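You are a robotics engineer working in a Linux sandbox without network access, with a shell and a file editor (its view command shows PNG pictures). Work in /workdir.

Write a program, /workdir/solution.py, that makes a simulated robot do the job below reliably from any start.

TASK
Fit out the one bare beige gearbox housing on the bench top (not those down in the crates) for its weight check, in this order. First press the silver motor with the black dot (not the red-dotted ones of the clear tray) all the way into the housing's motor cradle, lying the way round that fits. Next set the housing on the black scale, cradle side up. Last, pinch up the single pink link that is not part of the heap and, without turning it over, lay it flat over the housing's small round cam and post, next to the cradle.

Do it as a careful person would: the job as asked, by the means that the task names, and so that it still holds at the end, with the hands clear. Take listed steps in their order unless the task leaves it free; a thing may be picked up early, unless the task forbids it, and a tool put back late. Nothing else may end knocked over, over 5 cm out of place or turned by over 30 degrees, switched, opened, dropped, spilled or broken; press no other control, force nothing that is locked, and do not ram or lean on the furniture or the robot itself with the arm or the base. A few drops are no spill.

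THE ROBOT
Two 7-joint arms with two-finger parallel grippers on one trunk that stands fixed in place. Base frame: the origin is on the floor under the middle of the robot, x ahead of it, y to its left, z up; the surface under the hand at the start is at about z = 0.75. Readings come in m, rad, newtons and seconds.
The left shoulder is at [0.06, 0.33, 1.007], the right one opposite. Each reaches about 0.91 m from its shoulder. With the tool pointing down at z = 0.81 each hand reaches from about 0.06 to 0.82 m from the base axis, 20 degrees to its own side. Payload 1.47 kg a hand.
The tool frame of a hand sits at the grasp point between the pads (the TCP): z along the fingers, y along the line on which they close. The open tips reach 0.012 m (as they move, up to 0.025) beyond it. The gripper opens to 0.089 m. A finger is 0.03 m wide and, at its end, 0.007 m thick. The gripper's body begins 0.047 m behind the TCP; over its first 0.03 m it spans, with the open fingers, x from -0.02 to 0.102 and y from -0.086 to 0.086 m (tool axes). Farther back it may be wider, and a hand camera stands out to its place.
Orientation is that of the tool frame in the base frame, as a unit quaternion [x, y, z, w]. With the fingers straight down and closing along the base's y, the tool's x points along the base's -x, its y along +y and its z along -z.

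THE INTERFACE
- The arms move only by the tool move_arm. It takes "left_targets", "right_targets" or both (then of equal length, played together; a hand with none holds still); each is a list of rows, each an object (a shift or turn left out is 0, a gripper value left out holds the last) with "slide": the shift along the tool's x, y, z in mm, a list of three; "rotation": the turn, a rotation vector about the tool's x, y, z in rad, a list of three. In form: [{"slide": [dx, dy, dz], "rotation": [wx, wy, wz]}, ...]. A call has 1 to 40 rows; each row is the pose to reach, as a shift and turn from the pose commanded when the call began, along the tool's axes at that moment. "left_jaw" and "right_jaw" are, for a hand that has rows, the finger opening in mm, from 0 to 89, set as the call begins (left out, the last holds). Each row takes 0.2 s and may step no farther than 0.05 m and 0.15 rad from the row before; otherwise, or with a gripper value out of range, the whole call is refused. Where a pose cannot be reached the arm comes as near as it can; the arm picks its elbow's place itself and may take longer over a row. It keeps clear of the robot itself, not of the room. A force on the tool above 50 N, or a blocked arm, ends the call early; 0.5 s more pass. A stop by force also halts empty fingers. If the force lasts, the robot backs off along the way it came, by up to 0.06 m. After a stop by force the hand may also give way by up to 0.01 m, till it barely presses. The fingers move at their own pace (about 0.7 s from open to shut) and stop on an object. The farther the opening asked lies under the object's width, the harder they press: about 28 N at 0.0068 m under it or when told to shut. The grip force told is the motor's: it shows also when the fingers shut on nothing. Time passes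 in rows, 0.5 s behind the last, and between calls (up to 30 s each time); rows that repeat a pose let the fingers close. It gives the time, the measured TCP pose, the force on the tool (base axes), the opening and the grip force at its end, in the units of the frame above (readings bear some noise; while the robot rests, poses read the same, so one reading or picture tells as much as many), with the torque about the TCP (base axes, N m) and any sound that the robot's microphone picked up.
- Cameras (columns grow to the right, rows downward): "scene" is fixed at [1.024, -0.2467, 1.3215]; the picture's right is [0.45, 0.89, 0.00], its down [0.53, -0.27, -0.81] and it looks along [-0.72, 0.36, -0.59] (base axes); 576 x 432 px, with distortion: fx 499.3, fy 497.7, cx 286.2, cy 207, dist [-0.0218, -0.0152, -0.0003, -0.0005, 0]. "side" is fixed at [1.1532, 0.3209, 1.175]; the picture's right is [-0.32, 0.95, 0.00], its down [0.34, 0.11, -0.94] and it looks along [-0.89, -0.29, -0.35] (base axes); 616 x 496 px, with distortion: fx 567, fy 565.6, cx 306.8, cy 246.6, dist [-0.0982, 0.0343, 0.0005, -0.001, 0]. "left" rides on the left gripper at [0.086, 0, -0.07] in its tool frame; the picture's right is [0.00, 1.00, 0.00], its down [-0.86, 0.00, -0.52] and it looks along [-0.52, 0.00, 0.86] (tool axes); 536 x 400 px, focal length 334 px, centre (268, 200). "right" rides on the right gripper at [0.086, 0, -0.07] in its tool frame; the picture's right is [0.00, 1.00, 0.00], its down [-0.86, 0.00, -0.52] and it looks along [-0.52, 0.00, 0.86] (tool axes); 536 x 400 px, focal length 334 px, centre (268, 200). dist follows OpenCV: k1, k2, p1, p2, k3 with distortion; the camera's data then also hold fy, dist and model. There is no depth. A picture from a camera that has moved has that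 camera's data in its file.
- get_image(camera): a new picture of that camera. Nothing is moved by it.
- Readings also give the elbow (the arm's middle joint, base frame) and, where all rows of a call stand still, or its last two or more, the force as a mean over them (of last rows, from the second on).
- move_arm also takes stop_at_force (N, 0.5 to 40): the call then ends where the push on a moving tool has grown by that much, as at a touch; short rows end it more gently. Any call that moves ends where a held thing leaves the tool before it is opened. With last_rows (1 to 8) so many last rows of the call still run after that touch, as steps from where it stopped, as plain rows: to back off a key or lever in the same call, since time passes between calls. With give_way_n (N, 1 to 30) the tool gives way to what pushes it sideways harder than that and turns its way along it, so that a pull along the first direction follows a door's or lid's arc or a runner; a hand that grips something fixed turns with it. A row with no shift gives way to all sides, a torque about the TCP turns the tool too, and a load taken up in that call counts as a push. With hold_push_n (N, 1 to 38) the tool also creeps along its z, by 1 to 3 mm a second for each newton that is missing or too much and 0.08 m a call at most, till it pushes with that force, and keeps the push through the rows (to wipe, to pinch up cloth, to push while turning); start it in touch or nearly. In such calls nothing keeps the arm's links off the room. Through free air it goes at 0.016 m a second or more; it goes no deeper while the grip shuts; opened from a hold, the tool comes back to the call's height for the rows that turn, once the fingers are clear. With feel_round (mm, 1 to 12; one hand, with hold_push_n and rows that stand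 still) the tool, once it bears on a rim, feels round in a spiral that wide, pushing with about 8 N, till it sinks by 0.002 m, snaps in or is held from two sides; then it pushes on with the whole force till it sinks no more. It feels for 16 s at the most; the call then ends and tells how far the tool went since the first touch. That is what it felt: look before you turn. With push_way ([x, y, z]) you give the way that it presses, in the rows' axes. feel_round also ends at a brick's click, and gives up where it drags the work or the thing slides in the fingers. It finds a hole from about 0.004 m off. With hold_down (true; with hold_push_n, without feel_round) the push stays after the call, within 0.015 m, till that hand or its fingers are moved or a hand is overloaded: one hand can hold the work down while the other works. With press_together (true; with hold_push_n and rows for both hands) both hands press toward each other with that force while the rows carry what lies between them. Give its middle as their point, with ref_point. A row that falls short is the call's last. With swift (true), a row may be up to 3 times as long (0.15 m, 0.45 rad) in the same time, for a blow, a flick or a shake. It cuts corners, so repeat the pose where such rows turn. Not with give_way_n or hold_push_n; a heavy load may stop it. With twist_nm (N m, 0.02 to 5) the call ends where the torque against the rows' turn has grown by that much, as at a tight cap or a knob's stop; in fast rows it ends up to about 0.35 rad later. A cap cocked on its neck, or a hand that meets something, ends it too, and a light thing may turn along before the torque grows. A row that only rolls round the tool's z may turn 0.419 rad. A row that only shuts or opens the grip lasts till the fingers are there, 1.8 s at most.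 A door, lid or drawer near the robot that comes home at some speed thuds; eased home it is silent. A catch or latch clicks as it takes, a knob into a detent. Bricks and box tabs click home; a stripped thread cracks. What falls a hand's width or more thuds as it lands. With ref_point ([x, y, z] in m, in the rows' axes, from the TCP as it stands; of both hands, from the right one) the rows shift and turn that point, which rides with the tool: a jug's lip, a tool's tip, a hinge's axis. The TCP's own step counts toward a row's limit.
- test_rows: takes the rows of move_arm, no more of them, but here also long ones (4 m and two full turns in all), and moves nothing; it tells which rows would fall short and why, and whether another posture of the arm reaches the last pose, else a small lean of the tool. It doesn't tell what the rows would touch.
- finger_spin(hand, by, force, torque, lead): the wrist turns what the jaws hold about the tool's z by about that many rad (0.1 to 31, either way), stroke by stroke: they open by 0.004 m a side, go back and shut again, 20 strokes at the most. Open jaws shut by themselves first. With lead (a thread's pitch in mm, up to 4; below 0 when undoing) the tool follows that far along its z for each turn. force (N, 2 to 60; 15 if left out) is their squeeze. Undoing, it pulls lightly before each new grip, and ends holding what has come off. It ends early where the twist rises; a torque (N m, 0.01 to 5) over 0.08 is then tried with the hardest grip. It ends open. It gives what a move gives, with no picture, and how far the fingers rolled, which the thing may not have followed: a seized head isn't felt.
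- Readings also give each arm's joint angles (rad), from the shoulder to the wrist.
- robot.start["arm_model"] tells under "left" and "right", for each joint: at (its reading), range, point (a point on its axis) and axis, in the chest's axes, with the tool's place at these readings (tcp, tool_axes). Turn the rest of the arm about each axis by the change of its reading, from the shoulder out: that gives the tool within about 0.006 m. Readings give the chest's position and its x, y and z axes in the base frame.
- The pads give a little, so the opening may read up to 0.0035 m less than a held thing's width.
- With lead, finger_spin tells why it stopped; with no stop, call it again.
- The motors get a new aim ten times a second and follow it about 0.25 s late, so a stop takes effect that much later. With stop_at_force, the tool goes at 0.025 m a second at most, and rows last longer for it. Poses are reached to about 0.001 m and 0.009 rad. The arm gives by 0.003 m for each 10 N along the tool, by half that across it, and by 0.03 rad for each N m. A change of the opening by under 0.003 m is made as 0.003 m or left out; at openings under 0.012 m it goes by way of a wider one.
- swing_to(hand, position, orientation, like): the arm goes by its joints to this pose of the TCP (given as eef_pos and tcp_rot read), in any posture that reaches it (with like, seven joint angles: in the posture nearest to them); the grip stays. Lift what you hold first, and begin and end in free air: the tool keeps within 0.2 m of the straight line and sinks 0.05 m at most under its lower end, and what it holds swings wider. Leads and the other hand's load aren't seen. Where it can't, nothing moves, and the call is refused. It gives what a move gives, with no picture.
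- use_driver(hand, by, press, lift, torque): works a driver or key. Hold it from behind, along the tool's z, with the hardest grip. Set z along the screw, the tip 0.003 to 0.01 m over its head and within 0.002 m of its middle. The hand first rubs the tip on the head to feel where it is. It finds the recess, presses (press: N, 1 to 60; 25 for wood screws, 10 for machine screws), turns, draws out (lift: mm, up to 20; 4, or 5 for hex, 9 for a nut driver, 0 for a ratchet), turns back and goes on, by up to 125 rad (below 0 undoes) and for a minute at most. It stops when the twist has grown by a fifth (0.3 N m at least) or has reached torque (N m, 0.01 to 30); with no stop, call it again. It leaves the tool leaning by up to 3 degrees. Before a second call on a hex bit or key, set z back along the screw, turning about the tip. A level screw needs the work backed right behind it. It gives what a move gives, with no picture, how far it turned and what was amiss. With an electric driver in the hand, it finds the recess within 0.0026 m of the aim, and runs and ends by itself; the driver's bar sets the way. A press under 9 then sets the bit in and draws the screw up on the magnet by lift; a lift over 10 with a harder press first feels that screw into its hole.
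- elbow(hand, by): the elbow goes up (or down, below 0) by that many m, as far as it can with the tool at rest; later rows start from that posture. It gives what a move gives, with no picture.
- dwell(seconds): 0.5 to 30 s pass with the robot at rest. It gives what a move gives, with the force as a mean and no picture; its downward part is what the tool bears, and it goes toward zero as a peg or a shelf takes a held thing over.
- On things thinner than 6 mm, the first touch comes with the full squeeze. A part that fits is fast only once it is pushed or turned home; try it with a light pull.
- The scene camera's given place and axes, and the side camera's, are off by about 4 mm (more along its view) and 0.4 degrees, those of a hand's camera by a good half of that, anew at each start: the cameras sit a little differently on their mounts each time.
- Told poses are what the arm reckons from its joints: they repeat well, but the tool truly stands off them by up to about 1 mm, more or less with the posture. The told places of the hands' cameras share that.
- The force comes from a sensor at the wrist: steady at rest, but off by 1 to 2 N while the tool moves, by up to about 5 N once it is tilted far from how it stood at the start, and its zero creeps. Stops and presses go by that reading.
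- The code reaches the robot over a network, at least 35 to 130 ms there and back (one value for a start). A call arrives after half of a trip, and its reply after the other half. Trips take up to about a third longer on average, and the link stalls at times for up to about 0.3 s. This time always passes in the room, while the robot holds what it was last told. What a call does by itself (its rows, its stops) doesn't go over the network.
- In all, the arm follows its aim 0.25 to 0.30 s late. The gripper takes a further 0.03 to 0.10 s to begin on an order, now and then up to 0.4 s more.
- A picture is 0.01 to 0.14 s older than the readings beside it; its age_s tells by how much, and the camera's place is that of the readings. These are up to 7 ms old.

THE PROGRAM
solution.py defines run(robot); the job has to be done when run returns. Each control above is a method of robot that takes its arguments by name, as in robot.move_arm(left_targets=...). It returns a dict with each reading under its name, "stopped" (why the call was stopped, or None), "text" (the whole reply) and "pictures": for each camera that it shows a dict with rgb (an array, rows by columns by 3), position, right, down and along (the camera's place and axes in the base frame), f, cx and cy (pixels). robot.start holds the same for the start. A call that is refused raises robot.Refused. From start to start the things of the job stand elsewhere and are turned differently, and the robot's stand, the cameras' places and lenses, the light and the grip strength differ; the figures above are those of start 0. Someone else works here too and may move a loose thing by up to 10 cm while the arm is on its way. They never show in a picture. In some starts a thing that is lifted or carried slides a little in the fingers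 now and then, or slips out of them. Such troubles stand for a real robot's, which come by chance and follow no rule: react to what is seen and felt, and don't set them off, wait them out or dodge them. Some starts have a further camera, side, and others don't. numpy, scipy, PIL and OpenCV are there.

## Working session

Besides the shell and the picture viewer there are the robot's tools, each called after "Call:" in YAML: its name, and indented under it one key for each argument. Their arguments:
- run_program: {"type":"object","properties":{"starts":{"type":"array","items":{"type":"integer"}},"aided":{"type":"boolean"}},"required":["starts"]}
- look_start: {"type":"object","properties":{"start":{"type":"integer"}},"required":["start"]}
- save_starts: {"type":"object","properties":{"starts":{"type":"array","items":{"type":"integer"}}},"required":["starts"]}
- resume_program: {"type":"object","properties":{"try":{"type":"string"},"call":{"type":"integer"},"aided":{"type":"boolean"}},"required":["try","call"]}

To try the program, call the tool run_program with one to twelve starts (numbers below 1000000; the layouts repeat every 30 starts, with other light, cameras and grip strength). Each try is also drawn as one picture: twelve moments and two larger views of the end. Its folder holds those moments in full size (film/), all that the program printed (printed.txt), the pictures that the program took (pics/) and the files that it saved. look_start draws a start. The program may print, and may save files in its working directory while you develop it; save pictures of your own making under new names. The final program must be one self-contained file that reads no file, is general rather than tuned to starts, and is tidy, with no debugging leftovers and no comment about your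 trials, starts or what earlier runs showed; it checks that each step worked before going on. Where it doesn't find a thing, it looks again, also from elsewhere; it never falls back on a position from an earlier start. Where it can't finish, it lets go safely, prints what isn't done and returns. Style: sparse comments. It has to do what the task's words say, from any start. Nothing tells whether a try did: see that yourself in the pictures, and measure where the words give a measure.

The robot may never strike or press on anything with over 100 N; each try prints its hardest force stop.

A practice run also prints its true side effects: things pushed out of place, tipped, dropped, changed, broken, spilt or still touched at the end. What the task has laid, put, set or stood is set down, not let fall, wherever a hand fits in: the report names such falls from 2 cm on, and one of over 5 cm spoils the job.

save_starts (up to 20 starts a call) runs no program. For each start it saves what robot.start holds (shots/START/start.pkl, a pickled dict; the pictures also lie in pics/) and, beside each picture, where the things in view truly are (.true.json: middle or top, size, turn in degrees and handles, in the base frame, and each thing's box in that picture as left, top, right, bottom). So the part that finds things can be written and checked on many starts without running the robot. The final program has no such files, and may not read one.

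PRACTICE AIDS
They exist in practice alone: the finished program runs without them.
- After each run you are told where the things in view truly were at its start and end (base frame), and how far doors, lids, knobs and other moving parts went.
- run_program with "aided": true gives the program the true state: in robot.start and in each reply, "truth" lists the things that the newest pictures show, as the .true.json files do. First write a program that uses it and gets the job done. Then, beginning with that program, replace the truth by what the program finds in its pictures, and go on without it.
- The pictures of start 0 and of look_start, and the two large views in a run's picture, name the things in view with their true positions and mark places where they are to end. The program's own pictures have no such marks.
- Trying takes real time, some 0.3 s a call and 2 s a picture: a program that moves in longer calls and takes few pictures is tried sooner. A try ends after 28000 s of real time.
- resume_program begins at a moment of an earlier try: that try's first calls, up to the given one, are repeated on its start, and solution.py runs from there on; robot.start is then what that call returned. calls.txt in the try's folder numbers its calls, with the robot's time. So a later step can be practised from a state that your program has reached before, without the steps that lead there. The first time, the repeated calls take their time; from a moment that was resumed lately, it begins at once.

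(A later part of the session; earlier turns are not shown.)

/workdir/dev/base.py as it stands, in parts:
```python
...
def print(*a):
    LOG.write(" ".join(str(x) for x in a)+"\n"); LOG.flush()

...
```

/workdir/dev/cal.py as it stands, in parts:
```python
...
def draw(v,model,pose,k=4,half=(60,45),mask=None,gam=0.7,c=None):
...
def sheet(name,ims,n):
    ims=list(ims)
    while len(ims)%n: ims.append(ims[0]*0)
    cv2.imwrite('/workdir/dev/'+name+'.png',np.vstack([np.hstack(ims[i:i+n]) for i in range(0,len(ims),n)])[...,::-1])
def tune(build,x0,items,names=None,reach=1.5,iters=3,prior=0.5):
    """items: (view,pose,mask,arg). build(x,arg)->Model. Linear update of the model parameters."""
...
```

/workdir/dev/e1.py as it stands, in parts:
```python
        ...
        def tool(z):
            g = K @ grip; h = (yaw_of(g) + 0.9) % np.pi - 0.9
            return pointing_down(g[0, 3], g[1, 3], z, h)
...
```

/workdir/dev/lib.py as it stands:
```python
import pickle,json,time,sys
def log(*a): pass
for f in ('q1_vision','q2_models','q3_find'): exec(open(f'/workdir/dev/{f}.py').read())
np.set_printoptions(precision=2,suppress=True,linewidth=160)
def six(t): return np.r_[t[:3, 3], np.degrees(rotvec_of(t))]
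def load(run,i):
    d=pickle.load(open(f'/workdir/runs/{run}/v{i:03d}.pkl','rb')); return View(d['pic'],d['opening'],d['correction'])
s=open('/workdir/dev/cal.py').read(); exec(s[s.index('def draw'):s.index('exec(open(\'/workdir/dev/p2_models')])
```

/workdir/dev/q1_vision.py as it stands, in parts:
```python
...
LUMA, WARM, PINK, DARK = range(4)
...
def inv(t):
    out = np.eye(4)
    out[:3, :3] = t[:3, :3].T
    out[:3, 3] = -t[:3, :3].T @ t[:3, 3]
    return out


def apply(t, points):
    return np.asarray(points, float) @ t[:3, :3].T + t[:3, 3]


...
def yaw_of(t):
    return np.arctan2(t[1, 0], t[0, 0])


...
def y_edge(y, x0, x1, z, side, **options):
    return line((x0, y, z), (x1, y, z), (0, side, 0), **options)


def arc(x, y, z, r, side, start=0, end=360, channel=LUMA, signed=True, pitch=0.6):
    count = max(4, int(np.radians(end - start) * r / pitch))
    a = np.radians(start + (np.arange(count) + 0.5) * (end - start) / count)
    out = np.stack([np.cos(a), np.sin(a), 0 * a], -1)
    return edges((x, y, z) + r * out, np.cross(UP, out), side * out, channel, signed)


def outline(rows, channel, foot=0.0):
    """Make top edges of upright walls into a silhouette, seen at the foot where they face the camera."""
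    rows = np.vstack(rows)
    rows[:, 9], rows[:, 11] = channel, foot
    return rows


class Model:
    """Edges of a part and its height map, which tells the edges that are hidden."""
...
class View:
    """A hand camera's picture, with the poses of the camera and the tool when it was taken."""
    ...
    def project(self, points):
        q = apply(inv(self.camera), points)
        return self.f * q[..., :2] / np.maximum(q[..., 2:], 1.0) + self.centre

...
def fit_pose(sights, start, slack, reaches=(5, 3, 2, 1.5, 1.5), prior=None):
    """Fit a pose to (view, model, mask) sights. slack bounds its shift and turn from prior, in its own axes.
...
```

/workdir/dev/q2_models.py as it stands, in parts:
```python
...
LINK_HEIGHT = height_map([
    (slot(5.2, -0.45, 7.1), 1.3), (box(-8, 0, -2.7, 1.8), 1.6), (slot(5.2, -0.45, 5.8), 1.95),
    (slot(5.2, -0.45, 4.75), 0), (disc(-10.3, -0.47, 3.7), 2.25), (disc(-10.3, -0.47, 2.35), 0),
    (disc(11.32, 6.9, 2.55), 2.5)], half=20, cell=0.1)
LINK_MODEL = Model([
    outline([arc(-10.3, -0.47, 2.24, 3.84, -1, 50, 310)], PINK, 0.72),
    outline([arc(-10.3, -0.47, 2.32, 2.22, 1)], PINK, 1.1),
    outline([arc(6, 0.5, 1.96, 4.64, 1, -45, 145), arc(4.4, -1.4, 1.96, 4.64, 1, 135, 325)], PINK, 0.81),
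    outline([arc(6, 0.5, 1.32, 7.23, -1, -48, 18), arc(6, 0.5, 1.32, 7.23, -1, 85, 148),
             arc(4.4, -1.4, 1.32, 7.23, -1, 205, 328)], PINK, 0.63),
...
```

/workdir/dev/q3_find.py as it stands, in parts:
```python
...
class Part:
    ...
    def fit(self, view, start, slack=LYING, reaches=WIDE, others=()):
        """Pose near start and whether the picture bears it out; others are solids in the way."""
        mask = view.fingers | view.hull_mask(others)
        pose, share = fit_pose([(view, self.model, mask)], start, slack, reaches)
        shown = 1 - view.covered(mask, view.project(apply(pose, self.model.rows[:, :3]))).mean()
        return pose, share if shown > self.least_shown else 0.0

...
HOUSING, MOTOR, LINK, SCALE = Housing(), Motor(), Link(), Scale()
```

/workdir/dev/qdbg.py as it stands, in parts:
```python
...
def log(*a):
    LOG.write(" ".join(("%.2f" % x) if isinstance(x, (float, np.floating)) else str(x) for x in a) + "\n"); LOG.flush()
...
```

```bash
cd /workdir/runs; for s in 21 7 8; do echo == $s; grep -B7 -A9 "RES TROUBLE" 022_start$s/log.txt | grep -v "^look\|seated" | cut -c1-140; done; for d in 022*; do echo $d $(grep -c "RES ins " $d/log.txt) $(grep -c CAUGHT $d/log.txt); done
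```

```text
== 21
hold [ 0.07 -0.07  0.   -0.   -0.    0.  ] 0.74
step right [ 536.1 -121.8  798.4] -62 jaw None 29.30 26.20 -0.10 
hold [-0.04 -0.03 -0.   -0.    0.    0.68] 0.84
step right [ 612.5 -135.1  818.5] -72 jaw None 29.30 26.20 -0.30 
hold [ 0.38 -1.03  0.   -0.01 -0.01 -2.3 ] 0.83
RES TROUBLE the link shifted in the fingers
step right [ 565.6 -137.3  819.2] -72 jaw None 29.30 26.40 -0.20 
step right [ 566.1 -137.   793.1] -72 jaw None 29.30 26.10 0.20 stopped in row 20 (right hand): the force on the tool changed by as much as 
step right [ 566.1 -137.   793.1] -72 jaw 36.00 36.50 0.00 -0.10 
step right [ 565.7 -137.   819.7] -72 jaw None 36.50 0.00 -0.20 
step right [ 565.9 -137.   850.7] -72 jaw None 36.50 0.00 -0.50 
step right [ 565.6 -137.7  874.2] -72 jaw None 36.50 0.00 -0.10 
step right [ 616.4 -117.8  875. ] 54 jaw None 36.50 0.10 0.00 
step right [ 629.7 -113.4  875. ] 90 jaw 68.00 68.40 0.00 -0.30 
step right [ 631.3 -113.3  821.2] 90 jaw 68.00 68.40 0.00 -0.50 
--
hold [ 0.23 -0.26 -0.    0.    0.   -0.1 ] 0.59
follow housing [ 626.95 -120.12  768.24   -0.05    0.01  179.78] 0.67
RES ins [-0.54  0.95  5.21] aim [0. 0.] turn -0.16 push 0.40 
step right [ 611.5 -133.5  812.6] 108 jaw None 29.30 27.30 -0.20 
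hold [ 0.21 -0.4   0.    0.   -0.    0.26] 0.54
RES TROUBLE the link shifted in the fingers
step right [ 565.6 -134.5  817.6] 108 jaw None 29.30 27.40 -0.20 
step right [ 565.5 -134.8  793. ] 108 jaw None 29.30 27.70 0.20 stopped in row 20 (right hand): the force on the tool changed by as much as 
step right [ 565.6 -134.7  793. ] 108 jaw 36.00 36.50 0.10 -0.20 
step right [ 565.9 -134.7  819.9] 108 jaw None 36.50 0.10 -0.50 
step right [ 565.1 -134.7  849.7] 108 jaw None 36.50 0.10 -0.30 
step right [ 565.7 -134.9  875.8] 108 jaw None 36.50 0.10 -0.60 
step right [ 630.4 -113.1  873.9] 90 jaw 68.00 68.40 0.20 -0.20 
step right [ 629.9 -112.9  821.2] 90 jaw 68.00 68.40 0.10 -0.10 
== 7
step right [432.7 160.4 776.6] 58 jaw None 67.60 0.00 0.10 
step right [432.8 160.5 777. ] 58 jaw 43.00 51.90 24.20 0.20 
RES picked housing 51.90 24.20 [-0.14 -0.56 -0.69 -0.19 -0.01 -0.03] 0.83
step right [418.7  99.3 815. ] 36 jaw None 42.40 0.00 -0.30 stopped in row 14 (right hand): the held thing left the tool; the commanded pose
hold [ 1.09  2.51  1.32  4.56 -2.45  2.69] 0.14
RES TROUBLE the housing left the fingers
step right [418.2  98.8 844.5] 36 jaw None 42.40 0.20 -0.10 
step right [418.2  99.3 875.2] 36 jaw None 42.40 0.10 0.00 
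step right [ 330.  -430.1  952.5] 0 jaw None 42.40 0.10 0.20 
step left [418.1  98.5 874.2] 36 jaw 68.00 67.60 0.00 -0.30 
step left [418.8  99.1 803.2] 36 jaw 68.00 67.60 0.10 -0.40 
follow housing [425.23 104.39 748.28   0.03  -0.04 -51.54] 0.87
--
step right [418.9 101.2 775.9] 39 jaw None 67.60 0.10 0.00 
step right [418.8 101.2 776.1] 39 jaw 43.00 51.90 23.70 0.30 
RES picked housing 51.90 23.70 [-0.16  0.16 -0.19 -0.24 -0.03  0.03] 0.88
step right [423.4  82.5 816.1] 30 jaw None 42.80 0.10 0.10 stopped in row 8 (right hand): the held thing left the tool; the commanded pose i
hold [ 0.24  0.81  2.73 -2.32 -4.04 -1.03] 0.11
RES TROUBLE the housing left the fingers
step right [422.7  82.  846.7] 30 jaw None 42.80 0.10 -0.40 
step right [423.2  82.7 874.7] 30 jaw None 42.80 0.10 0.30 
step right [ 328.7 -430.8  949.9] 0 jaw None 42.80 0.00 0.00 
step left [422.7  81.5 875.5] 30 jaw 68.00 67.60 0.10 -0.20 
step left [423.7  83.4 802.6] 30 jaw 68.00 67.60 0.00 -0.30 
follow housing [432.24  82.02 750.28  -0.     0.01 -57.98] 0.08
spot housing [0.87 0.26 0.22 0.13 0.28]
step left [416.2  88.9 801.4] 37 jaw 68.00 67.60 0.10 -0.30 
== 8
step left [442.2  28.9 779.7] -90 jaw None 48.40 0.10 0.00 
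step left [442.2  28.9 779.8] -90 jaw 27.40 36.40 17.40 0.30 
RES picked motor 36.40 17.40 [ 0.55 -0.19 -0.36  0.    0.   -0.68] 0.87
step left [439.9  43.6 789. ] -87 jaw None 27.60 0.10 0.80 stopped in row 10 (left hand): the held thing left the tool; the commanded pose i
hold [ 1.12  0.    0.    0.    0.   -0.32] 0.07
RES TROUBLE the motor left the fingers
step left [440.   43.5 819.5] -87 jaw None 27.60 0.00 -0.20 
step left [440.1  43.2 874.1] -87 jaw None 27.60 0.10 -0.40 
step left [441.6 239.9 874.8] 31 jaw 68.00 67.60 0.10 0.10 
step left [440.8 240.1 800.9] 31 jaw 68.00 67.60 0.00 0.00 
follow housing [434.07 239.17 747.74   0.08   0.04 121.1 ] 0.84
RES inspect [434.07 239.17 747.74   0.08   0.04 121.1 ] dict_values([False, np.False_, False])
022_start10 28 3
022_start11 34 2
022_start21 34 2
022_start5 28 2
022_start6 27 1
022_start7 104 20
022_start8 83 11
022_start9 26 2
```

```bash
cd /workdir/runs; cat > ../dev/ins.py <<'E'
import sys,re,glob,numpy as np
np.set_printoptions(precision=2,suppress=True,linewidth=200)
for d in sorted(sum([glob.glob('/workdir/runs/'+a+'*') for a in sys.argv[1:]],[])):
    part=None; seq=[]
    def flush():
        if not seq: return
        c=[s for s in seq if s[3]]
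        rim=9.4 if part=='motor' else 3.55
        ent=[s for s in seq if s[2]<rim-0.6]
        print(d[-14:],part,'n',len(seq),'caught',' '.join('(%.2f %.2f|%.1f)'%s[:3] for s in c),'ENTER',np.mean([s[:2] for s in ent[:2]],0) if ent else None)
    for l in open(d+'/log.txt'):
        if l.startswith('RES picked'): flush(); seq=[]; part=l.split()[2]
        m=re.match(r'RES ins \[(.*?)\]',l)
        if m: seq.append((*map(float,m.group(1).split()),'CAUGHT' in l))
    flush()
E
python ../dev/ins.py 02
```

```text
ns/020_start13 motor n 24 caught (0.27 0.15|9.4) (0.28 0.11|9.2) ENTER [-0.24 -0.2 ]
ns/020_start13 link n 16 caught (-0.79 -0.24|3.5) ENTER [0.07 0.04]
uns/021_start0 motor n 24 caught (0.49 -0.06|9.4) (0.71 0.20|8.2) (-0.28 0.34|9.3) ENTER [0.76 0.3 ]
uns/021_start0 link n 10 caught  ENTER [0.05 0.1 ]
uns/021_start1 motor n 10 caught  ENTER [-0.02  0.06]
uns/021_start1 link n 28 caught (-0.01 0.23|3.5) (-0.31 -0.44|3.5) (-0.17 -0.16|3.6) ENTER [ 0.16 -0.21]
uns/021_start2 motor n 8 caught  ENTER [-0.34  0.04]
uns/021_start2 link n 13 caught (-0.05 0.26|3.5) ENTER None
uns/021_start2 link n 37 caught (-0.25 0.14|3.5) (-0.24 -0.81|3.4) (0.03 -0.27|3.5) (0.11 0.31|3.5) ENTER [-0.08  0.11]
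uns/021_start4 motor n 17 caught (0.21 0.36|9.4) ENTER [-0.23 -0.24]
uns/021_start4 link n 46 caught (-0.22 -0.24|3.5) (0.03 0.67|3.7) (0.01 -0.48|3.6) (0.16 -0.17|3.5) (0.48 0.18|3.5) ENTER [-0.14  0.17]
ns/022_start10 motor n 10 caught (-0.43 -0.05|9.4) ENTER [ 0.21 -0.15]
ns/022_start10 link n 18 caught (-0.10 0.09|3.5) (0.29 -0.19|3.5) ENTER [ 0.25 -0.24]
ns/022_start11 motor n 10 caught  ENTER [-0.22 -0.02]
ns/022_start11 link n 24 caught (0.04 0.25|3.5) (-0.12 -0.29|3.5) ENTER [ 0.19 -0.28]
ns/022_start21 motor n 9 caught  ENTER [ 0.46 -0.11]
ns/022_start21 link n 2 caught  ENTER None
ns/022_start21 link n 23 caught (0.30 0.97|3.5) (0.13 -0.36|3.5) ENTER [-0.07  0.12]
uns/022_start5 motor n 10 caught  ENTER [-0.17 -0.07]
uns/022_start5 link n 18 caught (-0.03 -0.04|3.5) (0.08 0.19|3.5) ENTER [ 0.36 -0.45]
uns/022_start6 motor n 9 caught  ENTER [ 0.06 -0.13]
uns/022_start6 link n 18 caught (-0.29 0.11|3.5) ENTER [ 0.29 -0.35]
uns/022_start7 motor n 20 caught (-0.02 -0.03|9.4) (0.69 0.27|9.4) ENTER [-1.29 -0.38]
uns/022_start7 link n 84 caught (-0.05 -0.82|3.5) (-0.27 -1.41|3.5) (-0.56 -1.45|3.6) (-0.76 -1.25|3.5) (-0.55 -0.40|3.3) (0.47 -1.21|3.4) (0.32 -0.77|3.4) (0.41 -0.97|3.4) (0.43 -1.11|3.5) (0.34 -0.96|3.5) (0.43 -1.30|3.5) (0.41 -1.03|3.5) (0.43 -1.29|3.5) (0.49 -1.08|3.6) (0.46 -1.09|3.6) (0.37 -1.12|3.6) (0.39 -0.95|3.5) (-0.02 0.19|3.5) ENTER [-0.09  0.07]
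uns/022_start8 motor n 57 caught (0.13 0.76|9.4) (-0.32 -0.08|9.4) (0.07 -0.15|9.3) (-0.10 -0.10|9.4) (-0.24 0.15|9.1) (-0.20 0.26|9.2) (-0.11 0.44|9.4) (-0.03 0.07|9.1) ENTER [ 0.27 -0.38]
uns/022_start8 link n 26 caught (0.05 -0.04|3.5) (-0.18 -0.02|3.5) (0.21 0.43|3.8) ENTER [ 0.07 -0.48]
uns/022_start9 motor n 8 caught  ENTER [-0.03 -0.15]
uns/022_start9 link n 18 caught (-0.07 0.14|3.5) (-0.07 -0.21|3.5) ENTER [ 0.22 -0.34]
```

```bash
cd /workdir/runs; awk '/RES picked link/{f=1} f' 022_start7/log.txt | grep -v "^look" | cut -c1-110 | sed -n 1,130p | awk '/^step/{printf "%s | ", substr($0,12,24)} /^hold/{printf "%s | ", $NF} /^follow/{printf "%s | ",$NF} /^RES/{print $0}'; awk '/RES picked motor/{f++} f==2' 022_start8/log.txt | grep -v "^look" | cut -c1-110 | sed -n 1,240p | awk '/^step/{printf "%s | ", substr($0,11,24)} /^hold/{printf "%s | ", $NF} /^follow/{printf "%s | ",$NF} /^RES/{print $0}'
```

```text
RES picked link 29.30 26.30 [ 0.08  1.41  0.    0.02  0.01 -0.73] 0.78
[ 452.4 -125.8  796.8] 6 | 0.83 | [ 508.5 -156.4  810.7] 8 | 0.62 | [ 561.6 -185.2  818.5] 1 | 0.65 | 0.63 | 0.89 | RES ins [-0.37  1.64  9.58] aim [0. 0.] turn -0.49 push 0.00 
[ 560.5 -182.9  813.5] 1 | 0.63 | 0.80 | RES ins [ 0.92 -1.84  5.6 ] aim [0. 0.] turn -0.88 push 0.00 
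[ 561.7 -184.4  814. ] 1 | 0.65 | 0.81 | RES ins [-0.19  0.07  5.92] aim [0. 0.] turn 0.92 push -0.10 
[ 561.8 -184.3  814. ] 1 | 0.64 | 0.81 | RES ins [-0.13 -0.01  5.95] aim [0. 0.] turn 1.25 push 0.10 
[ 561.5 -184.4  812.8] 1 | 0.67 | 0.84 | RES ins [-0.14 -0.12  4.93] aim [0. 0.] turn 0.52 push 0.10 
[ 561.4 -184.4  812.9] 1 | 0.64 | 0.80 | RES ins [-0.03 -0.18  4.75] aim [0. 0.] turn 0.58 push -0.10 
[ 561.8 -185.4  812.9] 1 | 0.66 | 0.82 | RES ins [0.01 1.09 4.89] aim [0. 0.] turn 0.73 push -0.20 
[ 561.7 -184.4  813.1] 1 | 0.60 | 0.75 | RES ins [-0.14 -1.56  4.96] aim [0. 0.] turn -0.76 push -0.20 
[ 561.6 -184.9  811.8] 1 | 0.67 | 0.78 | RES ins [ 0.11 -0.79  3.76] aim [0. 0.] turn 0.36 push -0.30 
[ 561.7 -184.9  811.4] 1 | 0.60 | 0.77 | RES ins [-0.13 -1.24  3.47] aim [0. 0.] turn -0.66 push 1.00 
[ 561.7 -184.9  811.4] 1 | 0.67 | 0.76 | RES ins [-0.05 -0.82  3.55] aim [0. 0.] turn 0.73 push 2.70 CAUGHT
[ 561.6 -184.9  811.4] 1 | 0.62 | 0.78 | RES ins [ 0.06 -1.29  3.57] aim [0. 0.] turn -0.57 push 0.50 
[ 561.7 -184.9  811.4] 1 | 0.68 | 0.75 | RES ins [-0.07 -0.84  3.56] aim [0. 0.] turn 0.61 push 0.10 
[ 561.9 -184.8  811.4] 1 | 0.60 | 0.79 | RES ins [-0.27 -1.41  3.55] aim [0. 0.] turn -0.76 push 2.30 CAUGHT
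[ 561.7 -184.9  811.4] 1 | 0.58 | 0.78 | RES ins [-0.27 -1.42  3.52] aim [0. 0.] turn -0.90 push 0.30 
[ 561.9 -184.8  811.4] 1 | 0.59 | 0.78 | RES ins [-0.49 -1.53  3.52] aim [0. 0.] turn -1.12 push -0.30 
[ 562.3 -184.7  811.4] 1 | 0.61 | 0.79 | RES ins [-0.56 -1.45  3.57] aim [0. 0.] turn -0.46 push 2.00 CAUGHT
[ 561.  -184.5  811.3] 1 | 0.63 | 0.79 | RES ins [-0.53 -1.47  3.56] aim [0. 0.] turn -0.56 push 0.20 
[ 561.3 -184.5  811.3] 1 | 0.62 | 0.76 | RES ins [-0.79 -1.3   3.58] aim [0. 0.] turn 0.15 push -0.50 
[ 561.9 -184.3  811.4] 1 | 0.65 | 0.76 | RES ins [-0.76 -1.25  3.55] aim [0. 0.] turn 0.36 push 3.80 CAUGHT
[ 561.4 -184.4  812.5] 1 | 0.59 | 0.75 | RES ins [-0.57 -1.46  4.77] aim [0. 0.] turn -0.51 push -0.70 
[ 561.3 -184.8  812.6] 1 | 0.67 | 0.84 | RES ins [0.25 0.87 4.41] aim [0. 0.] turn 0.68 push -0.30 
[ 561.2 -184.5  812.9] 1 | 0.62 | 0.79 | RES ins [-0.07 -0.48  4.81] aim [0. 0.] turn 0.29 push -0.40 
[ 561.7 -184.5  813. ] 1 | 0.65 | 0.81 | RES ins [-0.42  0.13  4.93] aim [0. 0.] turn 0.69 push -0.10 
[ 560.1 -184.8  813. ] 1 | 0.68 | 0.77 | RES ins [0.76 0.19 5.06] aim [0. 0.] turn 0.75 push -0.40 
[ 559.9 -184.7  813.1] 1 | 0.65 | 0.76 | RES ins [ 0.02 -0.15  5.61] aim [0. 0.] turn 0.27 push 0.10 
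[ 559.9 -184.6  811.9] 1 | 0.62 | 0.77 | RES ins [-0.12  0.02  4.39] aim [0. 0.] turn 0.43 push -0.20 
[ 560.7 -184.4  811. ] 1 | 0.62 | 0.77 | RES ins [-0.56 -0.36  3.33] aim [0. 0.] turn -1.15 push -0.20 
[ 560.7 -184.2  811. ] 1 | 0.61 | 0.75 | RES ins [-0.55 -0.4   3.34] aim [0. 0.] turn -1.08 push 1.90 CAUGHT
[ 560.3 -184.6  811.5] 1 | 0.63 | 0.78 | RES ins [-0.54  0.1   3.98] aim [0. 0.] turn 0.13 push -0.20 
[ 561.  -184.6  812.2] 1 | 0.60 | 0.83 | RES ins [-0.62 -0.93  4.28] aim [0. 0.] turn -0.77 push 0.10 
RES picked motor 36.40 17.20 [ 0.24 -0.15 -1.05  0.    0.   -0.2 ] 0.82
[420.8 130.7 786.3] -72  | 0.99 | [411.8 206.  803.6] -59  | 0.90 | 0.92 | 0.84 | RES ins [-0.86 -0.43 21.63] aim [0. 0.] turn -0.44 push 0.00 
[411.  206.9 792.3] -59  | 0.92 | 0.79 | RES ins [ 0.5  -0.39  9.87] aim [0. 0.] turn 0.18 push 0.10 
[411.5 206.3 792.5] -59  | 0.93 | 0.78 | RES ins [-0.89  0.03 10.3 ] aim [0. 0.] turn 0.23 push 0.20 
[411.1 206.7 792.3] -59  | 0.89 | 0.82 | RES ins [ 0.53  0.43 10.19] aim [0. 0.] turn 0.11 push 0.20 
[411.3 206.5 792.6] -59  | 0.90 | 0.81 | RES ins [-0.08 -0.41 10.27] aim [0. 0.] turn 0.07 push 0.40 
[411.6 206.6 792.4] -59  | 0.92 | 0.81 | RES ins [ 0.01 -0.56 10.1 ] aim [0. 0.] turn -0.02 push 0.30 
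[411.2 206.5 792.2] -59  | 0.92 | 0.76 | RES ins [ 0.09  0.53 10.17] aim [0. 0.] turn 0.19 push 0.20 
[411.5 206.3 791.7] -59  | 0.91 | 0.75 | RES ins [0.13 0.76 9.4 ] aim [0. 0.] turn 0.23 push 2.00 CAUGHT
[411.1 206.6 793.9] -59  | 0.92 | 0.82 | RES ins [ 0.35  0.57 11.15] aim [0. 0.] turn 0.06 push 0.30 
[410.9 206.4 793.8] -59  | 0.91 | 0.82 | RES ins [ 0.11  0.5  11.08] aim [0. 0.] turn 0.02 push 0.20 
[411.4 206.3 794.1] -59  | 0.94 | 0.81 | RES ins [-0.24 -0.51 10.99] aim [0. 0.] turn -0.05 push 0.30 
[411.3 206.6 793.8] -59  | 0.92 | 0.83 | RES ins [ 0.12 -0.17 10.98] aim [0. 0.] turn 0.06 push 0.10 
[411.5 206.4 793.9] -59  | 0.92 | 0.81 | RES ins [ 0.03 -0.26 10.97] aim [0. 0.] turn 0.02 push 0.20 
[411.7 206.5 793.6] -59  | 0.91 | 0.78 | RES ins [-0.05 -0.11 10.86] aim [0. 0.] turn -0.00 push 0.30 
[411.5 206.5 792.5] -59  | 0.93 | 0.77 | RES ins [-0.14  0.27  9.97] aim [0. 0.] turn 0.07 push 0.20 
[411.7 206.4 792. ] -59  | 0.91 | 0.75 | RES ins [-0.32 -0.08  9.4 ] aim [0. 0.] turn 0.15 push 1.40 CAUGHT
[411.1 206.7 794.1] -59  | 0.91 | 0.82 | RES ins [-0.03  0.3  11.49] aim [0.  0.1] turn 0.00 push 0.00 
[411.1 206.7 794. ] -59  | 0.93 | 0.81 | RES ins [-0.    0.26 11.31] aim [0.  0.1] turn 0.03 push 0.00 
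[410.9 206.5 793.9] -59  | 0.93 | 0.83 | RES ins [ 0.05  0.11 11.34] aim [0.  0.1] turn -0.19 push 0.10 
[411.3 206.6 792.7] -59  | 0.91 | 0.84 | RES ins [ 0.11  0.11 10.27] aim [0.  0.1] turn -0.09 push 0.20 
[411.2 206.8 792.1] -59  | 0.93 | 0.77 | RES ins [ 0.13 -0.09  9.35] aim [0.  0.1] turn -0.17 push 0.60 
[411.2 206.8 792.1] -59  | 0.92 | 0.73 | RES ins [ 0.07 -0.15  9.32] aim [0.  0.1] turn -0.20 push 2.90 CAUGHT
[411.  206.7 792.9] -59  | 0.93 | 0.83 | RES ins [ 0.16  0.04 10.23] aim [0.  0.1] turn -0.14 push 0.10 
[411.4 206.6 791.9] -59  | 0.88 | 0.77 | RES ins [-0.08 -0.11  9.41] aim [0.  0.1] turn 0.10 push 0.70 
[411.4 206.6 791.8] -59  | 0.89 | 0.75 | RES ins [-0.1 -0.1  9.4] aim [0.  0.1] turn -0.02 push 3.00 CAUGHT
[411.3 206.4 792.8] -59  | 0.89 | 0.81 | RES ins [ 0.13 -0.15 10.17] aim [0.  0.2] turn 0.06 push 0.20 
[411.7 206.6 792.8] -59  | 0.88 | 0.77 | RES ins [-0.15  0.03 10.31] aim [0.  0.2] turn -0.21 push 0.20 
[411.8 206.7 792.9] -59  | 0.87 | 0.76 | RES ins [-0.36  0.2  10.48] aim [0.  0.2] turn -0.12 push 0.30 
[411.5 206.6 791.7] -59  | 0.87 | 0.77 | RES ins [-0.2   0.31  9.28] aim [0.  0.2] turn 0.05 push 0.30 
[411.6 206.5 791.6] -59  | 0.88 | 0.78 | RES ins [-0.24  0.15  9.12] aim [0.  0.2] turn -0.08 push 2.90 CAUGHT
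[411.2 206.8 792.7] -59  | 0.88 | 0.79 | RES ins [ 0.03  0.36 10.19] aim [0.1 0.2] turn -0.21 push 0.30 
[411.2 206.8 792.7] -59  | 0.86 | 0.77 | RES ins [-0.    0.26 10.22] aim [0.1 0.2] turn -0.29 push 0.20 
[411.3 206.6 791.7] -59  | 0.85 | 0.76 | RES ins [-0.2   0.38  9.35] aim [0.1 0.2] turn 0.21 push 0.30 
[411.4 206.6 791.6] -59  | 0.83 | 0.76 | RES ins [-0.2   0.26  9.15] aim [0.1 0.2] turn 0.50 push 3.00 CAUGHT
[411.3 206.8 792.5] -59  | 0.82 | 0.77 | RES ins [-0.05  0.23 10.  ] aim [0.2 0.1] turn 0.15 push 0.30 
[410.8 206.5 792.7] -59  | 0.84 | 0.80 | RES ins [0.42 0.58 9.89] aim [0.2 0.1] turn 0.46 push 0.30 
[410.6 206.6 792.6] -59  | 0.83 | 0.80 | RES ins [ 0.06  0.6  10.1 ] aim [0.2 0.1] turn 0.38 push 0.20 
[411.3 206.6 792.5] -59  | 0.82 | 0.80 | RES ins [ 0.   -1.    9.99] aim [0.2 0.1] turn 0.43 push 0.20 
[411.  207.  792.1] -59  | 0.85 | 0.82 | RES ins [0.85 0.24 9.69] aim [0.2 0.1] turn 0.30 push 0.00 
[410.8 206.8 792.5] -59  | 0.84 | 0.79 | RES ins [ 0.12  0.66 10.28] aim [0.2 0.1] turn -0.38 push 0.10 
[411.  206.7 791.7] -59  | 0.83 | 0.75 | RES ins [-0.11  0.44  9.38] aim [0.2 0.1] turn 0.07 push 1.40 CAUGHT
[410.9 207.  793.7] -59  | 0.84 | 0.82 | RES ins [ 0.    0.16 11.22] aim [0.2 0.1] turn -0.08 push 0.40 
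[410.9 206.9 792.4] -59  | 0.79 | 0.75 | RES ins [-0.23  0.4  10.28] aim [0.2 0.1] turn 0.27 push 0.20 
[410.7 206.6 792.5] -59  | 0.78 | 0.83 | RES ins [-0.07  0.23 10.26] aim [0.2 0.1] turn 0.58 push 0.20 
[410.9 206.5 792.5] -59  | 0.80 | 0.82 | RES ins [ 0.3  -0.22  9.83] aim [0.2 0.1] turn 0.64 push 0.20 
[411.1 206.8 792.3] -59  | 0.80 | 0.79 | RES ins [ 0.24 -0.14  9.85] aim [0.2 0.1] turn 0.36 push 0.30 
[411.1 206.8 792.2] -59  | 0.76 | 0.80 | RES ins [0.39 0.06 9.76] aim [0.2 0.1] turn 0.14 push 0.30 
[411.  206.7 792.2] -59  | 0.79 | 0.82 | RES ins [0.3  0.16 9.82] aim [0.2 0.1] turn 0.42 push 0.20 
[411.7 206.6 791.6] -59  | 0.75 | 0.79 | RES ins [-0.03  0.07  9.07] aim [0.2 0.1] turn 0.50 push 2.60 CAUGHT
[411.2 206.8 792.1] -59  | 0.77 | 0.84 | RES ins [0.22 0.08 9.66] aim [ 0.  -0.4] turn 0.54 push 0.30 
[411.1 206.7 792.3] -59  | 0.76 | 0.77 | RES ins [-0.26 -0.19  9.81] aim [ 0.  -0.4] turn 0.38 push 0.10 
[411.2 206.5 792.2] -59  | 0.75 | 0.82 | RES ins [-0.21 -0.31  9.87] aim [ 0.  -0.4] turn 0.38 push 0.10 
[411.1 206.4 792.2] -59  | 0.77 | 0.84 | RES ins [-0.13 -0.28  9.78] aim [ 0.  -0.4] turn 0.57 push 0.10 
[411.2 206.3 792.2] -59  | 0.77 | 0.77 | RES ins [ 0.03 -0.45  9.57] aim [ 0.  -0.4] turn 0.74 push 0.00 
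[411.2 206.4 792.1] -59  | 0.76 | 0.81 | RES ins [ 0.28 -0.51  9.51] aim [ 0.  -0.4] turn 0.51 push 0.20 
[411.1 206.4 791. ] -59  | 0.73 | 0.75 | RES ins [ 0.28 -0.49  8.31] aim [ 0.  -0.4] turn 0.53 push 0.20 
[410.8 206.4 789.6] -59  | 0.76 | 0.86 | RES ins [ 0.25 -0.26  7.12] aim [ 0.  -0.4] turn 0.50 push 0.20 
[411.1 206.1 787.8] -59  | [411.1 206.1 787.7] -59  | [411.3 207.  807.9] -59  | [411.  206.5 874.8] -59  | [442.3 240.6 875.8] 31 j | [441.  240.6 799.9] 31 j | 0.82 | RES seated? motor [0.01 0.01 0.91 0.09 0.13 0.1 ] 0.85
```

```bash
cd /workdir/dev; cat > l1.py <<'E'
from lib import *
import glob,re
def held_views(pat,part):
    out=[]
    for d in sorted(glob.glob('/workdir/runs/'+pat)):
        cur=None; last=None; L=[]
        for l in open(d+'/log.txt'):
            if l.startswith('look'): last=int(l.split()[1])
            if l.startswith('RES picked'): cur=l.split()[2]; 
            if cur==part and l.startswith('hold') and float(l.split()[-1])>0.45: L.append(last)
        out.append((d.split('/')[-1],L))
    return out
def loadh(run,i):
    d=pickle.load(open(f'/workdir/runs/{run}/v{i:03d}.pkl','rb')); return View(d['pic'],d['opening'],d['correction']),d['held']
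if __name__=='__main__':
    ims=[]
    H=dict(held_views('02[012]*','link'))
    for run,k in [('022_start7',0),('022_start7',10),('022_start5',1),('022_start5',8),('022_start9',2),('022_start9',8)]:
        v,h=loadh(run,H[run][k]); p,q=LINK.fit(v,v.tool@h,LINK.play,(6,4,2.5,1.5,1.5))
        c=v.project(apply(p,(0,0,1)))
        ims.append(draw(v,LINK_MODEL,p,k=6,half=(45,36),c=c)); print(run,q)
    sheet('a',ims,3)
E
python l1.py
```

```text
022_start7 0.82582164
022_start7 0.5953622
022_start5 0.75609756
022_start5 0.7493293
022_start9 0.7195122
022_start9 0.81707317
```

View /workdir/dev/a.png

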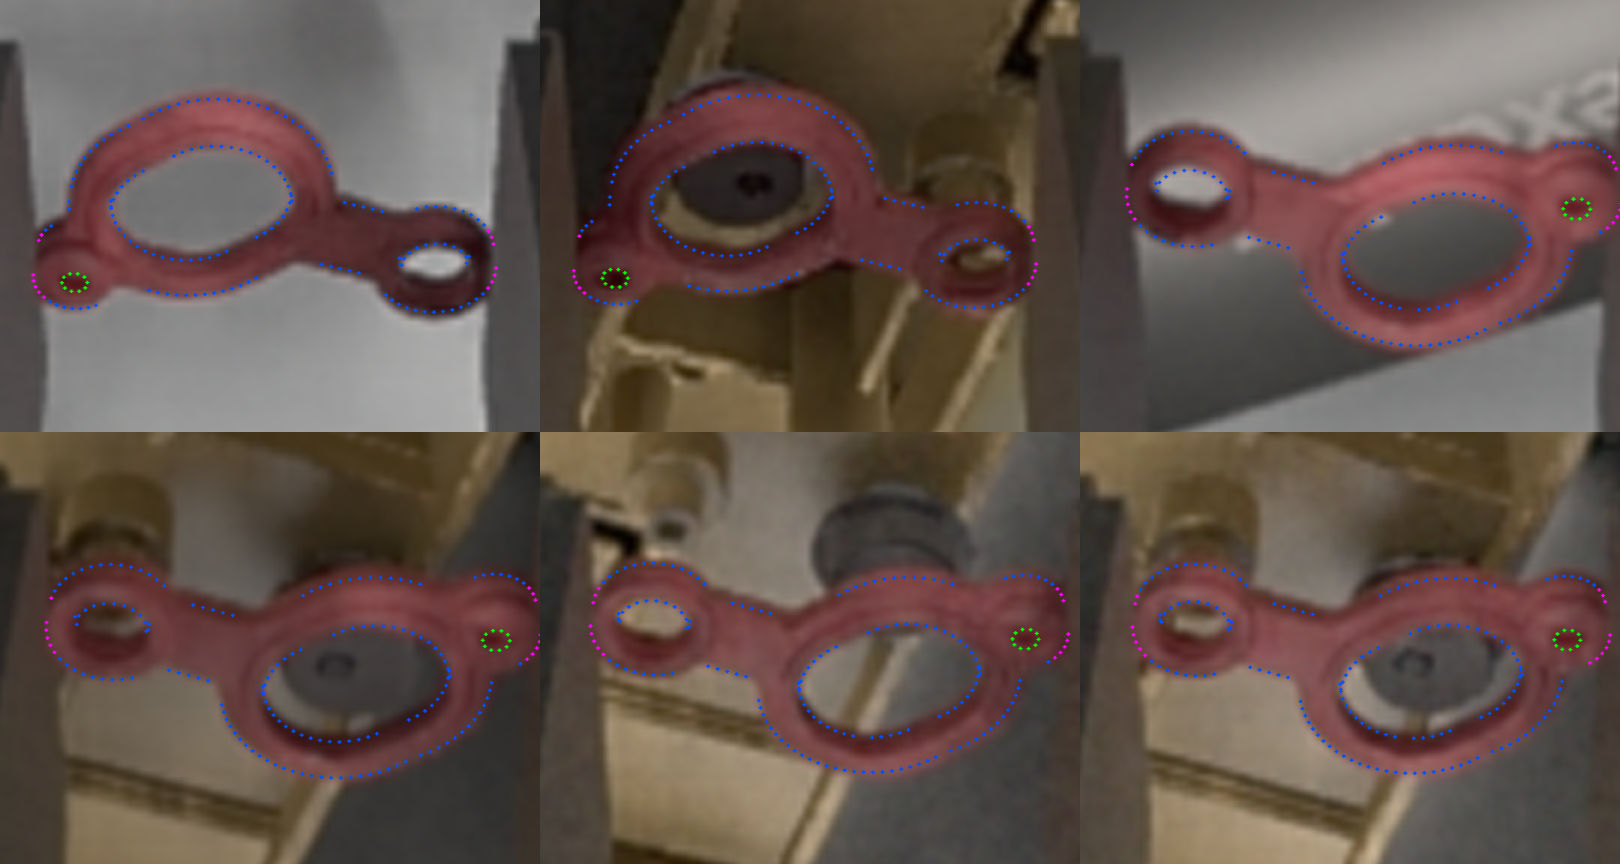

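```bash
cd /workdir/dev; cat > l2.py <<'E'
from l1 import *
names='sx sy sro szt szf sri szt2 szf2 ox oy hx hy ori ozt ozf oro ozt2 ozf2 lx ly lr lzt lzf b1 b2 bzt bzf hz hr'.split()
x0=[-10.3,-0.47,3.84,2.24,.72,2.22,2.32,1.1, 5.2,-.45,.8,.95,4.64,1.96,.81,7.23,1.32,.63, 11.32,6.91,2.65,2.54,0, 1.9,-2.82,1.64,.82,2.89,.8]
def build(x,arg=None):
    sx,sy,sro,szt,szf,sri,szt2,szf2,ox,oy,hx,hy,ori,ozt,ozf,oro,ozt2,ozf2,lx,ly,lr,lzt,lzf,b1,b2,bzt,bzf,hz,hr=x
    def A(cx,cy,z,r,side,a,b,n):
        return arc(cx,cy,z,r,side,a,b,pitch=np.radians(b-a)*r/(n+.5))
    return Model([outline([A(sx,sy,szt,sro,-1,50,310,29)],PINK,szf),outline([A(sx,sy,szt2,sri,1,0,360,23)],PINK,szf2),
     outline([A(ox+hx,oy+hy,ozt,ori,1,-45,145,25),A(ox-hx,oy-hy,ozt,ori,1,135,325,25)],PINK,ozf),
     outline([A(ox+hx,oy+hy,ozt2,oro,-1,-48,18,13),A(ox+hx,oy+hy,ozt2,oro,-1,85,148,13),A(ox-hx,oy-hy,ozt2,oro,-1,205,328,25)],PINK,ozf2),
     outline([A(lx,ly,lzt,lr,-1,-40,140,16)],PINK,lzf),
     outline([y_edge(b1,-6,-3.5,bzt,-1,pitch=.6),y_edge(b2,-6,-3.5,bzt,1,pitch=.6)],PINK,bzf),
     A(lx,ly,hz,hr,1,0,360,10)],LINK_HEIGHT)
def setch(v,mode):
    r,g,b=np.moveaxis(v.rgb,-1,0)
    c={'pink':r+b-2*g,'rg':1.5*(r-g),'norm':(r+b-2*g)/(r+g+b+30)*260,'half':(r+b-2*g)/np.sqrt((r+g+b+30)/260),'mix':r+0.5*b-1.8*g}[mode]
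    v.channels[PINK]=np.ascontiguousarray(c,np.float32)
H=held_views('02[012]*','link')
V=[]
for run,L in H:
    for i in L[::max(1,len(L)//5)][:5]:
        v,h=loadh(run,i); V.append((run,v,v.tool@h))
print(len(V))
for mode in sys.argv[1:]:
    x=np.array(x0,float)
    for _,v,_ in V: setch(v,mode)
    for it in range(3):
        m=build(x); items=[];Q=[];per={}
        for run,v,p0 in V:
            p,q=fit_pose([(v,m,v.fingers)],p0,LINK.play,(6,4,2.5,1.5,1.5)); items.append((v,p,v.fingers,None)); Q.append(q)
            per.setdefault((run,tuple(np.round((inv(v.tool)@p0)[:3,3],2))),[]).append(np.r_[apply(inv(p0)@p,LINK.key)[:2]-LINK.key[:2],np.degrees(yaw_of(inv(p0)@p))])
        sd=np.sqrt(np.mean([np.var(a,0) for a in per.values() if len(a)>2],0))
        print(mode,it,'share',np.percentile(Q,[0,10,50]),'sd',sd)
        if it<2: x=tune(build,x,items,names,iters=1,prior=0.15)
E
python l2.py pink rg norm half
```

```text
65
pink 0 share [0.54 0.64 0.73] sd [0.04 0.13 0.34]
med err px 0.380 {'sx': -10.31, 'sy': -0.44, 'sro': 3.7, 'szt': 2.52, 'szf': 0.17, 'sri': 2.15, 'szt2': 2.26, 'szf2': 1.0, 'ox': 5.22, 'oy': -0.46, 'hx': 0.73, 'hy': 0.91, 'ori': 4.75, 'ozt': 2.12, 'ozf': 0.44, 'oro': 7.28, 'ozt2': 1.5, 'ozf2': 0.14, 'lx': 11.31, 'ly': 6.97, 'lr': 2.66, 'lzt': 2.54, 'lzf': -0.08, 'b1': 2.11, 'b2': -2.87, 'bzt': 1.57, 'bzf': 0.53, 'hz': 2.93, 'hr': 0.77}
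pink 1 share [0.74 0.8  0.89] sd [0.03 0.07 0.25]
med err px 0.261 {'sx': -10.32, 'sy': -0.42, 'sro': 3.6, 'szt': 2.72, 'szf': -0.06, 'sri': 2.12, 'szt2': 2.26, 'szf2': 0.95, 'ox': 5.22, 'oy': -0.46, 'hx': 0.71, 'hy': 0.89, 'ori': 4.79, 'ozt': 2.19, 'ozf': 0.34, 'oro': 7.28, 'ozt2': 1.57, 'ozf2': -0.02, 'lx': 11.29, 'ly': 6.98, 'lr': 2.66, 'lzt': 2.57, 'lzf': -0.07, 'b1': 2.17, 'b2': -2.93, 'bzt': 1.56, 'bzf': 0.39, 'hz': 2.97, 'hr': 0.77}
pink 2 share [0.7  0.84 0.91] sd [0.03 0.06 0.2 ]
rg 0 share [0.55 0.64 0.72] sd [0.04 0.14 0.43]
med err px 0.375 {'sx': -10.31, 'sy': -0.44, 'sro': 3.72, 'szt': 2.49, 'szf': 0.21, 'sri': 2.15, 'szt2': 2.24, 'szf2': 1.05, 'ox': 5.2, 'oy': -0.46, 'hx': 0.72, 'hy': 0.91, 'ori': 4.75, 'ozt': 2.1, 'ozf': 0.57, 'oro': 7.32, 'ozt2': 1.44, 'ozf2': 0.12, 'lx': 11.3, 'ly': 6.96, 'lr': 2.66, 'lzt': 2.57, 'lzf': -0.13, 'b1': 2.11, 'b2': -2.87, 'bzt': 1.54, 'bzf': 0.5, 'hz': 2.9, 'hr': 0.77}
rg 1 share [0.74 0.79 0.88] sd [0.04 0.07 0.27]
med err px 0.273 {'sx': -10.31, 'sy': -0.43, 'sro': 3.63, 'szt': 2.71, 'szf': -0.02, 'sri': 2.12, 'szt2': 2.24, 'szf2': 1.03, 'ox': 5.21, 'oy': -0.47, 'hx': 0.71, 'hy': 0.91, 'ori': 4.76, 'ozt': 2.15, 'ozf': 0.51, 'oro': 7.32, 'ozt2': 1.5, 'ozf2': -0.04, 'lx': 11.28, 'ly': 6.99, 'lr': 2.65, 'lzt': 2.63, 'lzf': -0.14, 'b1': 2.16, 'b2': -2.94, 'bzt': 1.53, 'bzf': 0.34, 'hz': 2.94, 'hr': 0.76}
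rg 2 share [0.73 0.82 0.9 ] sd [0.03 0.07 0.25]
norm 0 share [0.49 0.56 0.66] sd [0.08 0.18 0.56]
med err px 0.391 {'sx': -10.27, 'sy': -0.44, 'sro': 3.71, 'szt': 2.48, 'szf': 0.41, 'sri': 2.15, 'szt2': 2.36, 'szf2': 1.15, 'ox': 5.21, 'oy': -0.46, 'hx': 0.81, 'hy': 0.95, 'ori': 4.7, 'ozt': 2.18, 'ozf': 0.65, 'oro': 7.13, 'ozt2': 1.55, 'ozf2': 0.35, 'lx': 11.25, 'ly': 7.02, 'lr': 2.72, 'lzt': 2.51, 'lzf': 0.07, 'b1': 2.11, 'b2': -2.84, 'bzt': 1.6, 'bzf': 0.59, 'hz': 3.13, 'hr': 0.76}
norm 1 share [0.54 0.59 0.73] sd [0.07 0.11 0.33]
med err px 0.329 {'sx': -10.28, 'sy': -0.43, 'sro': 3.55, 'szt': 2.7, 'szf': 0.09, 'sri': 2.09, 'szt2': 2.43, 'szf2': 1.18, 'ox': 5.22, 'oy': -0.46, 'hx': 0.82, 'hy': 0.95, 'ori': 4.73, 'ozt': 2.37, 'ozf': 0.57, 'oro': 7.09, 'ozt2': 1.66, 'ozf2': 0.22, 'lx': 11.23, 'ly': 7.03, 'lr': 2.77, 'lzt': 2.48, 'lzf': 0.08, 'b1': 2.15, 'b2': -2.83, 'bzt': 1.62, 'bzf': 0.58, 'hz': 3.15, 'hr': 0.76}
norm 2 share [0.54 0.6  0.76] sd [0.07 0.1  0.32]
half 0 share [0.48 0.55 0.68] sd [0.05 0.14 0.38]
med err px 0.417 {'sx': -10.29, 'sy': -0.43, 'sro': 3.72, 'szt': 2.48, 'szf': 0.28, 'sri': 2.13, 'szt2': 2.32, 'szf2': 1.05, 'ox': 5.21, 'oy': -0.46, 'hx': 0.77, 'hy': 0.9, 'ori': 4.73, 'ozt': 2.29, 'ozf': 0.58, 'oro': 7.19, 'ozt2': 1.6, 'ozf2': 0.2, 'lx': 11.27, 'ly': 7.0, 'lr': 2.72, 'lzt': 2.52, 'lzf': 0.04, 'b1': 2.16, 'b2': -2.83, 'bzt': 1.6, 'bzf': 0.55, 'hz': 3.07, 'hr': 0.77}
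half 1 share [0.62 0.68 0.83] sd [0.05 0.09 0.27]
med err px 0.302 {'sx': -10.29, 'sy': -0.43, 'sro': 3.56, 'szt': 2.72, 'szf': -0.02, 'sri': 2.09, 'szt2': 2.36, 'szf2': 1.04, 'ox': 5.21, 'oy': -0.45, 'hx': 0.76, 'hy': 0.87, 'ori': 4.78, 'ozt': 2.42, 'ozf': 0.5, 'oro': 7.17, 'ozt2': 1.72, 'ozf2': 0.06, 'lx': 11.25, 'ly': 6.99, 'lr': 2.75, 'lzt': 2.52, 'lzf': 0.04, 'b1': 2.19, 'b2': -2.85, 'bzt': 1.62, 'bzf': 0.5, 'hz': 3.09, 'hr': 0.76}
half 2 share [0.63 0.72 0.84] sd [0.05 0.09 0.28]
```

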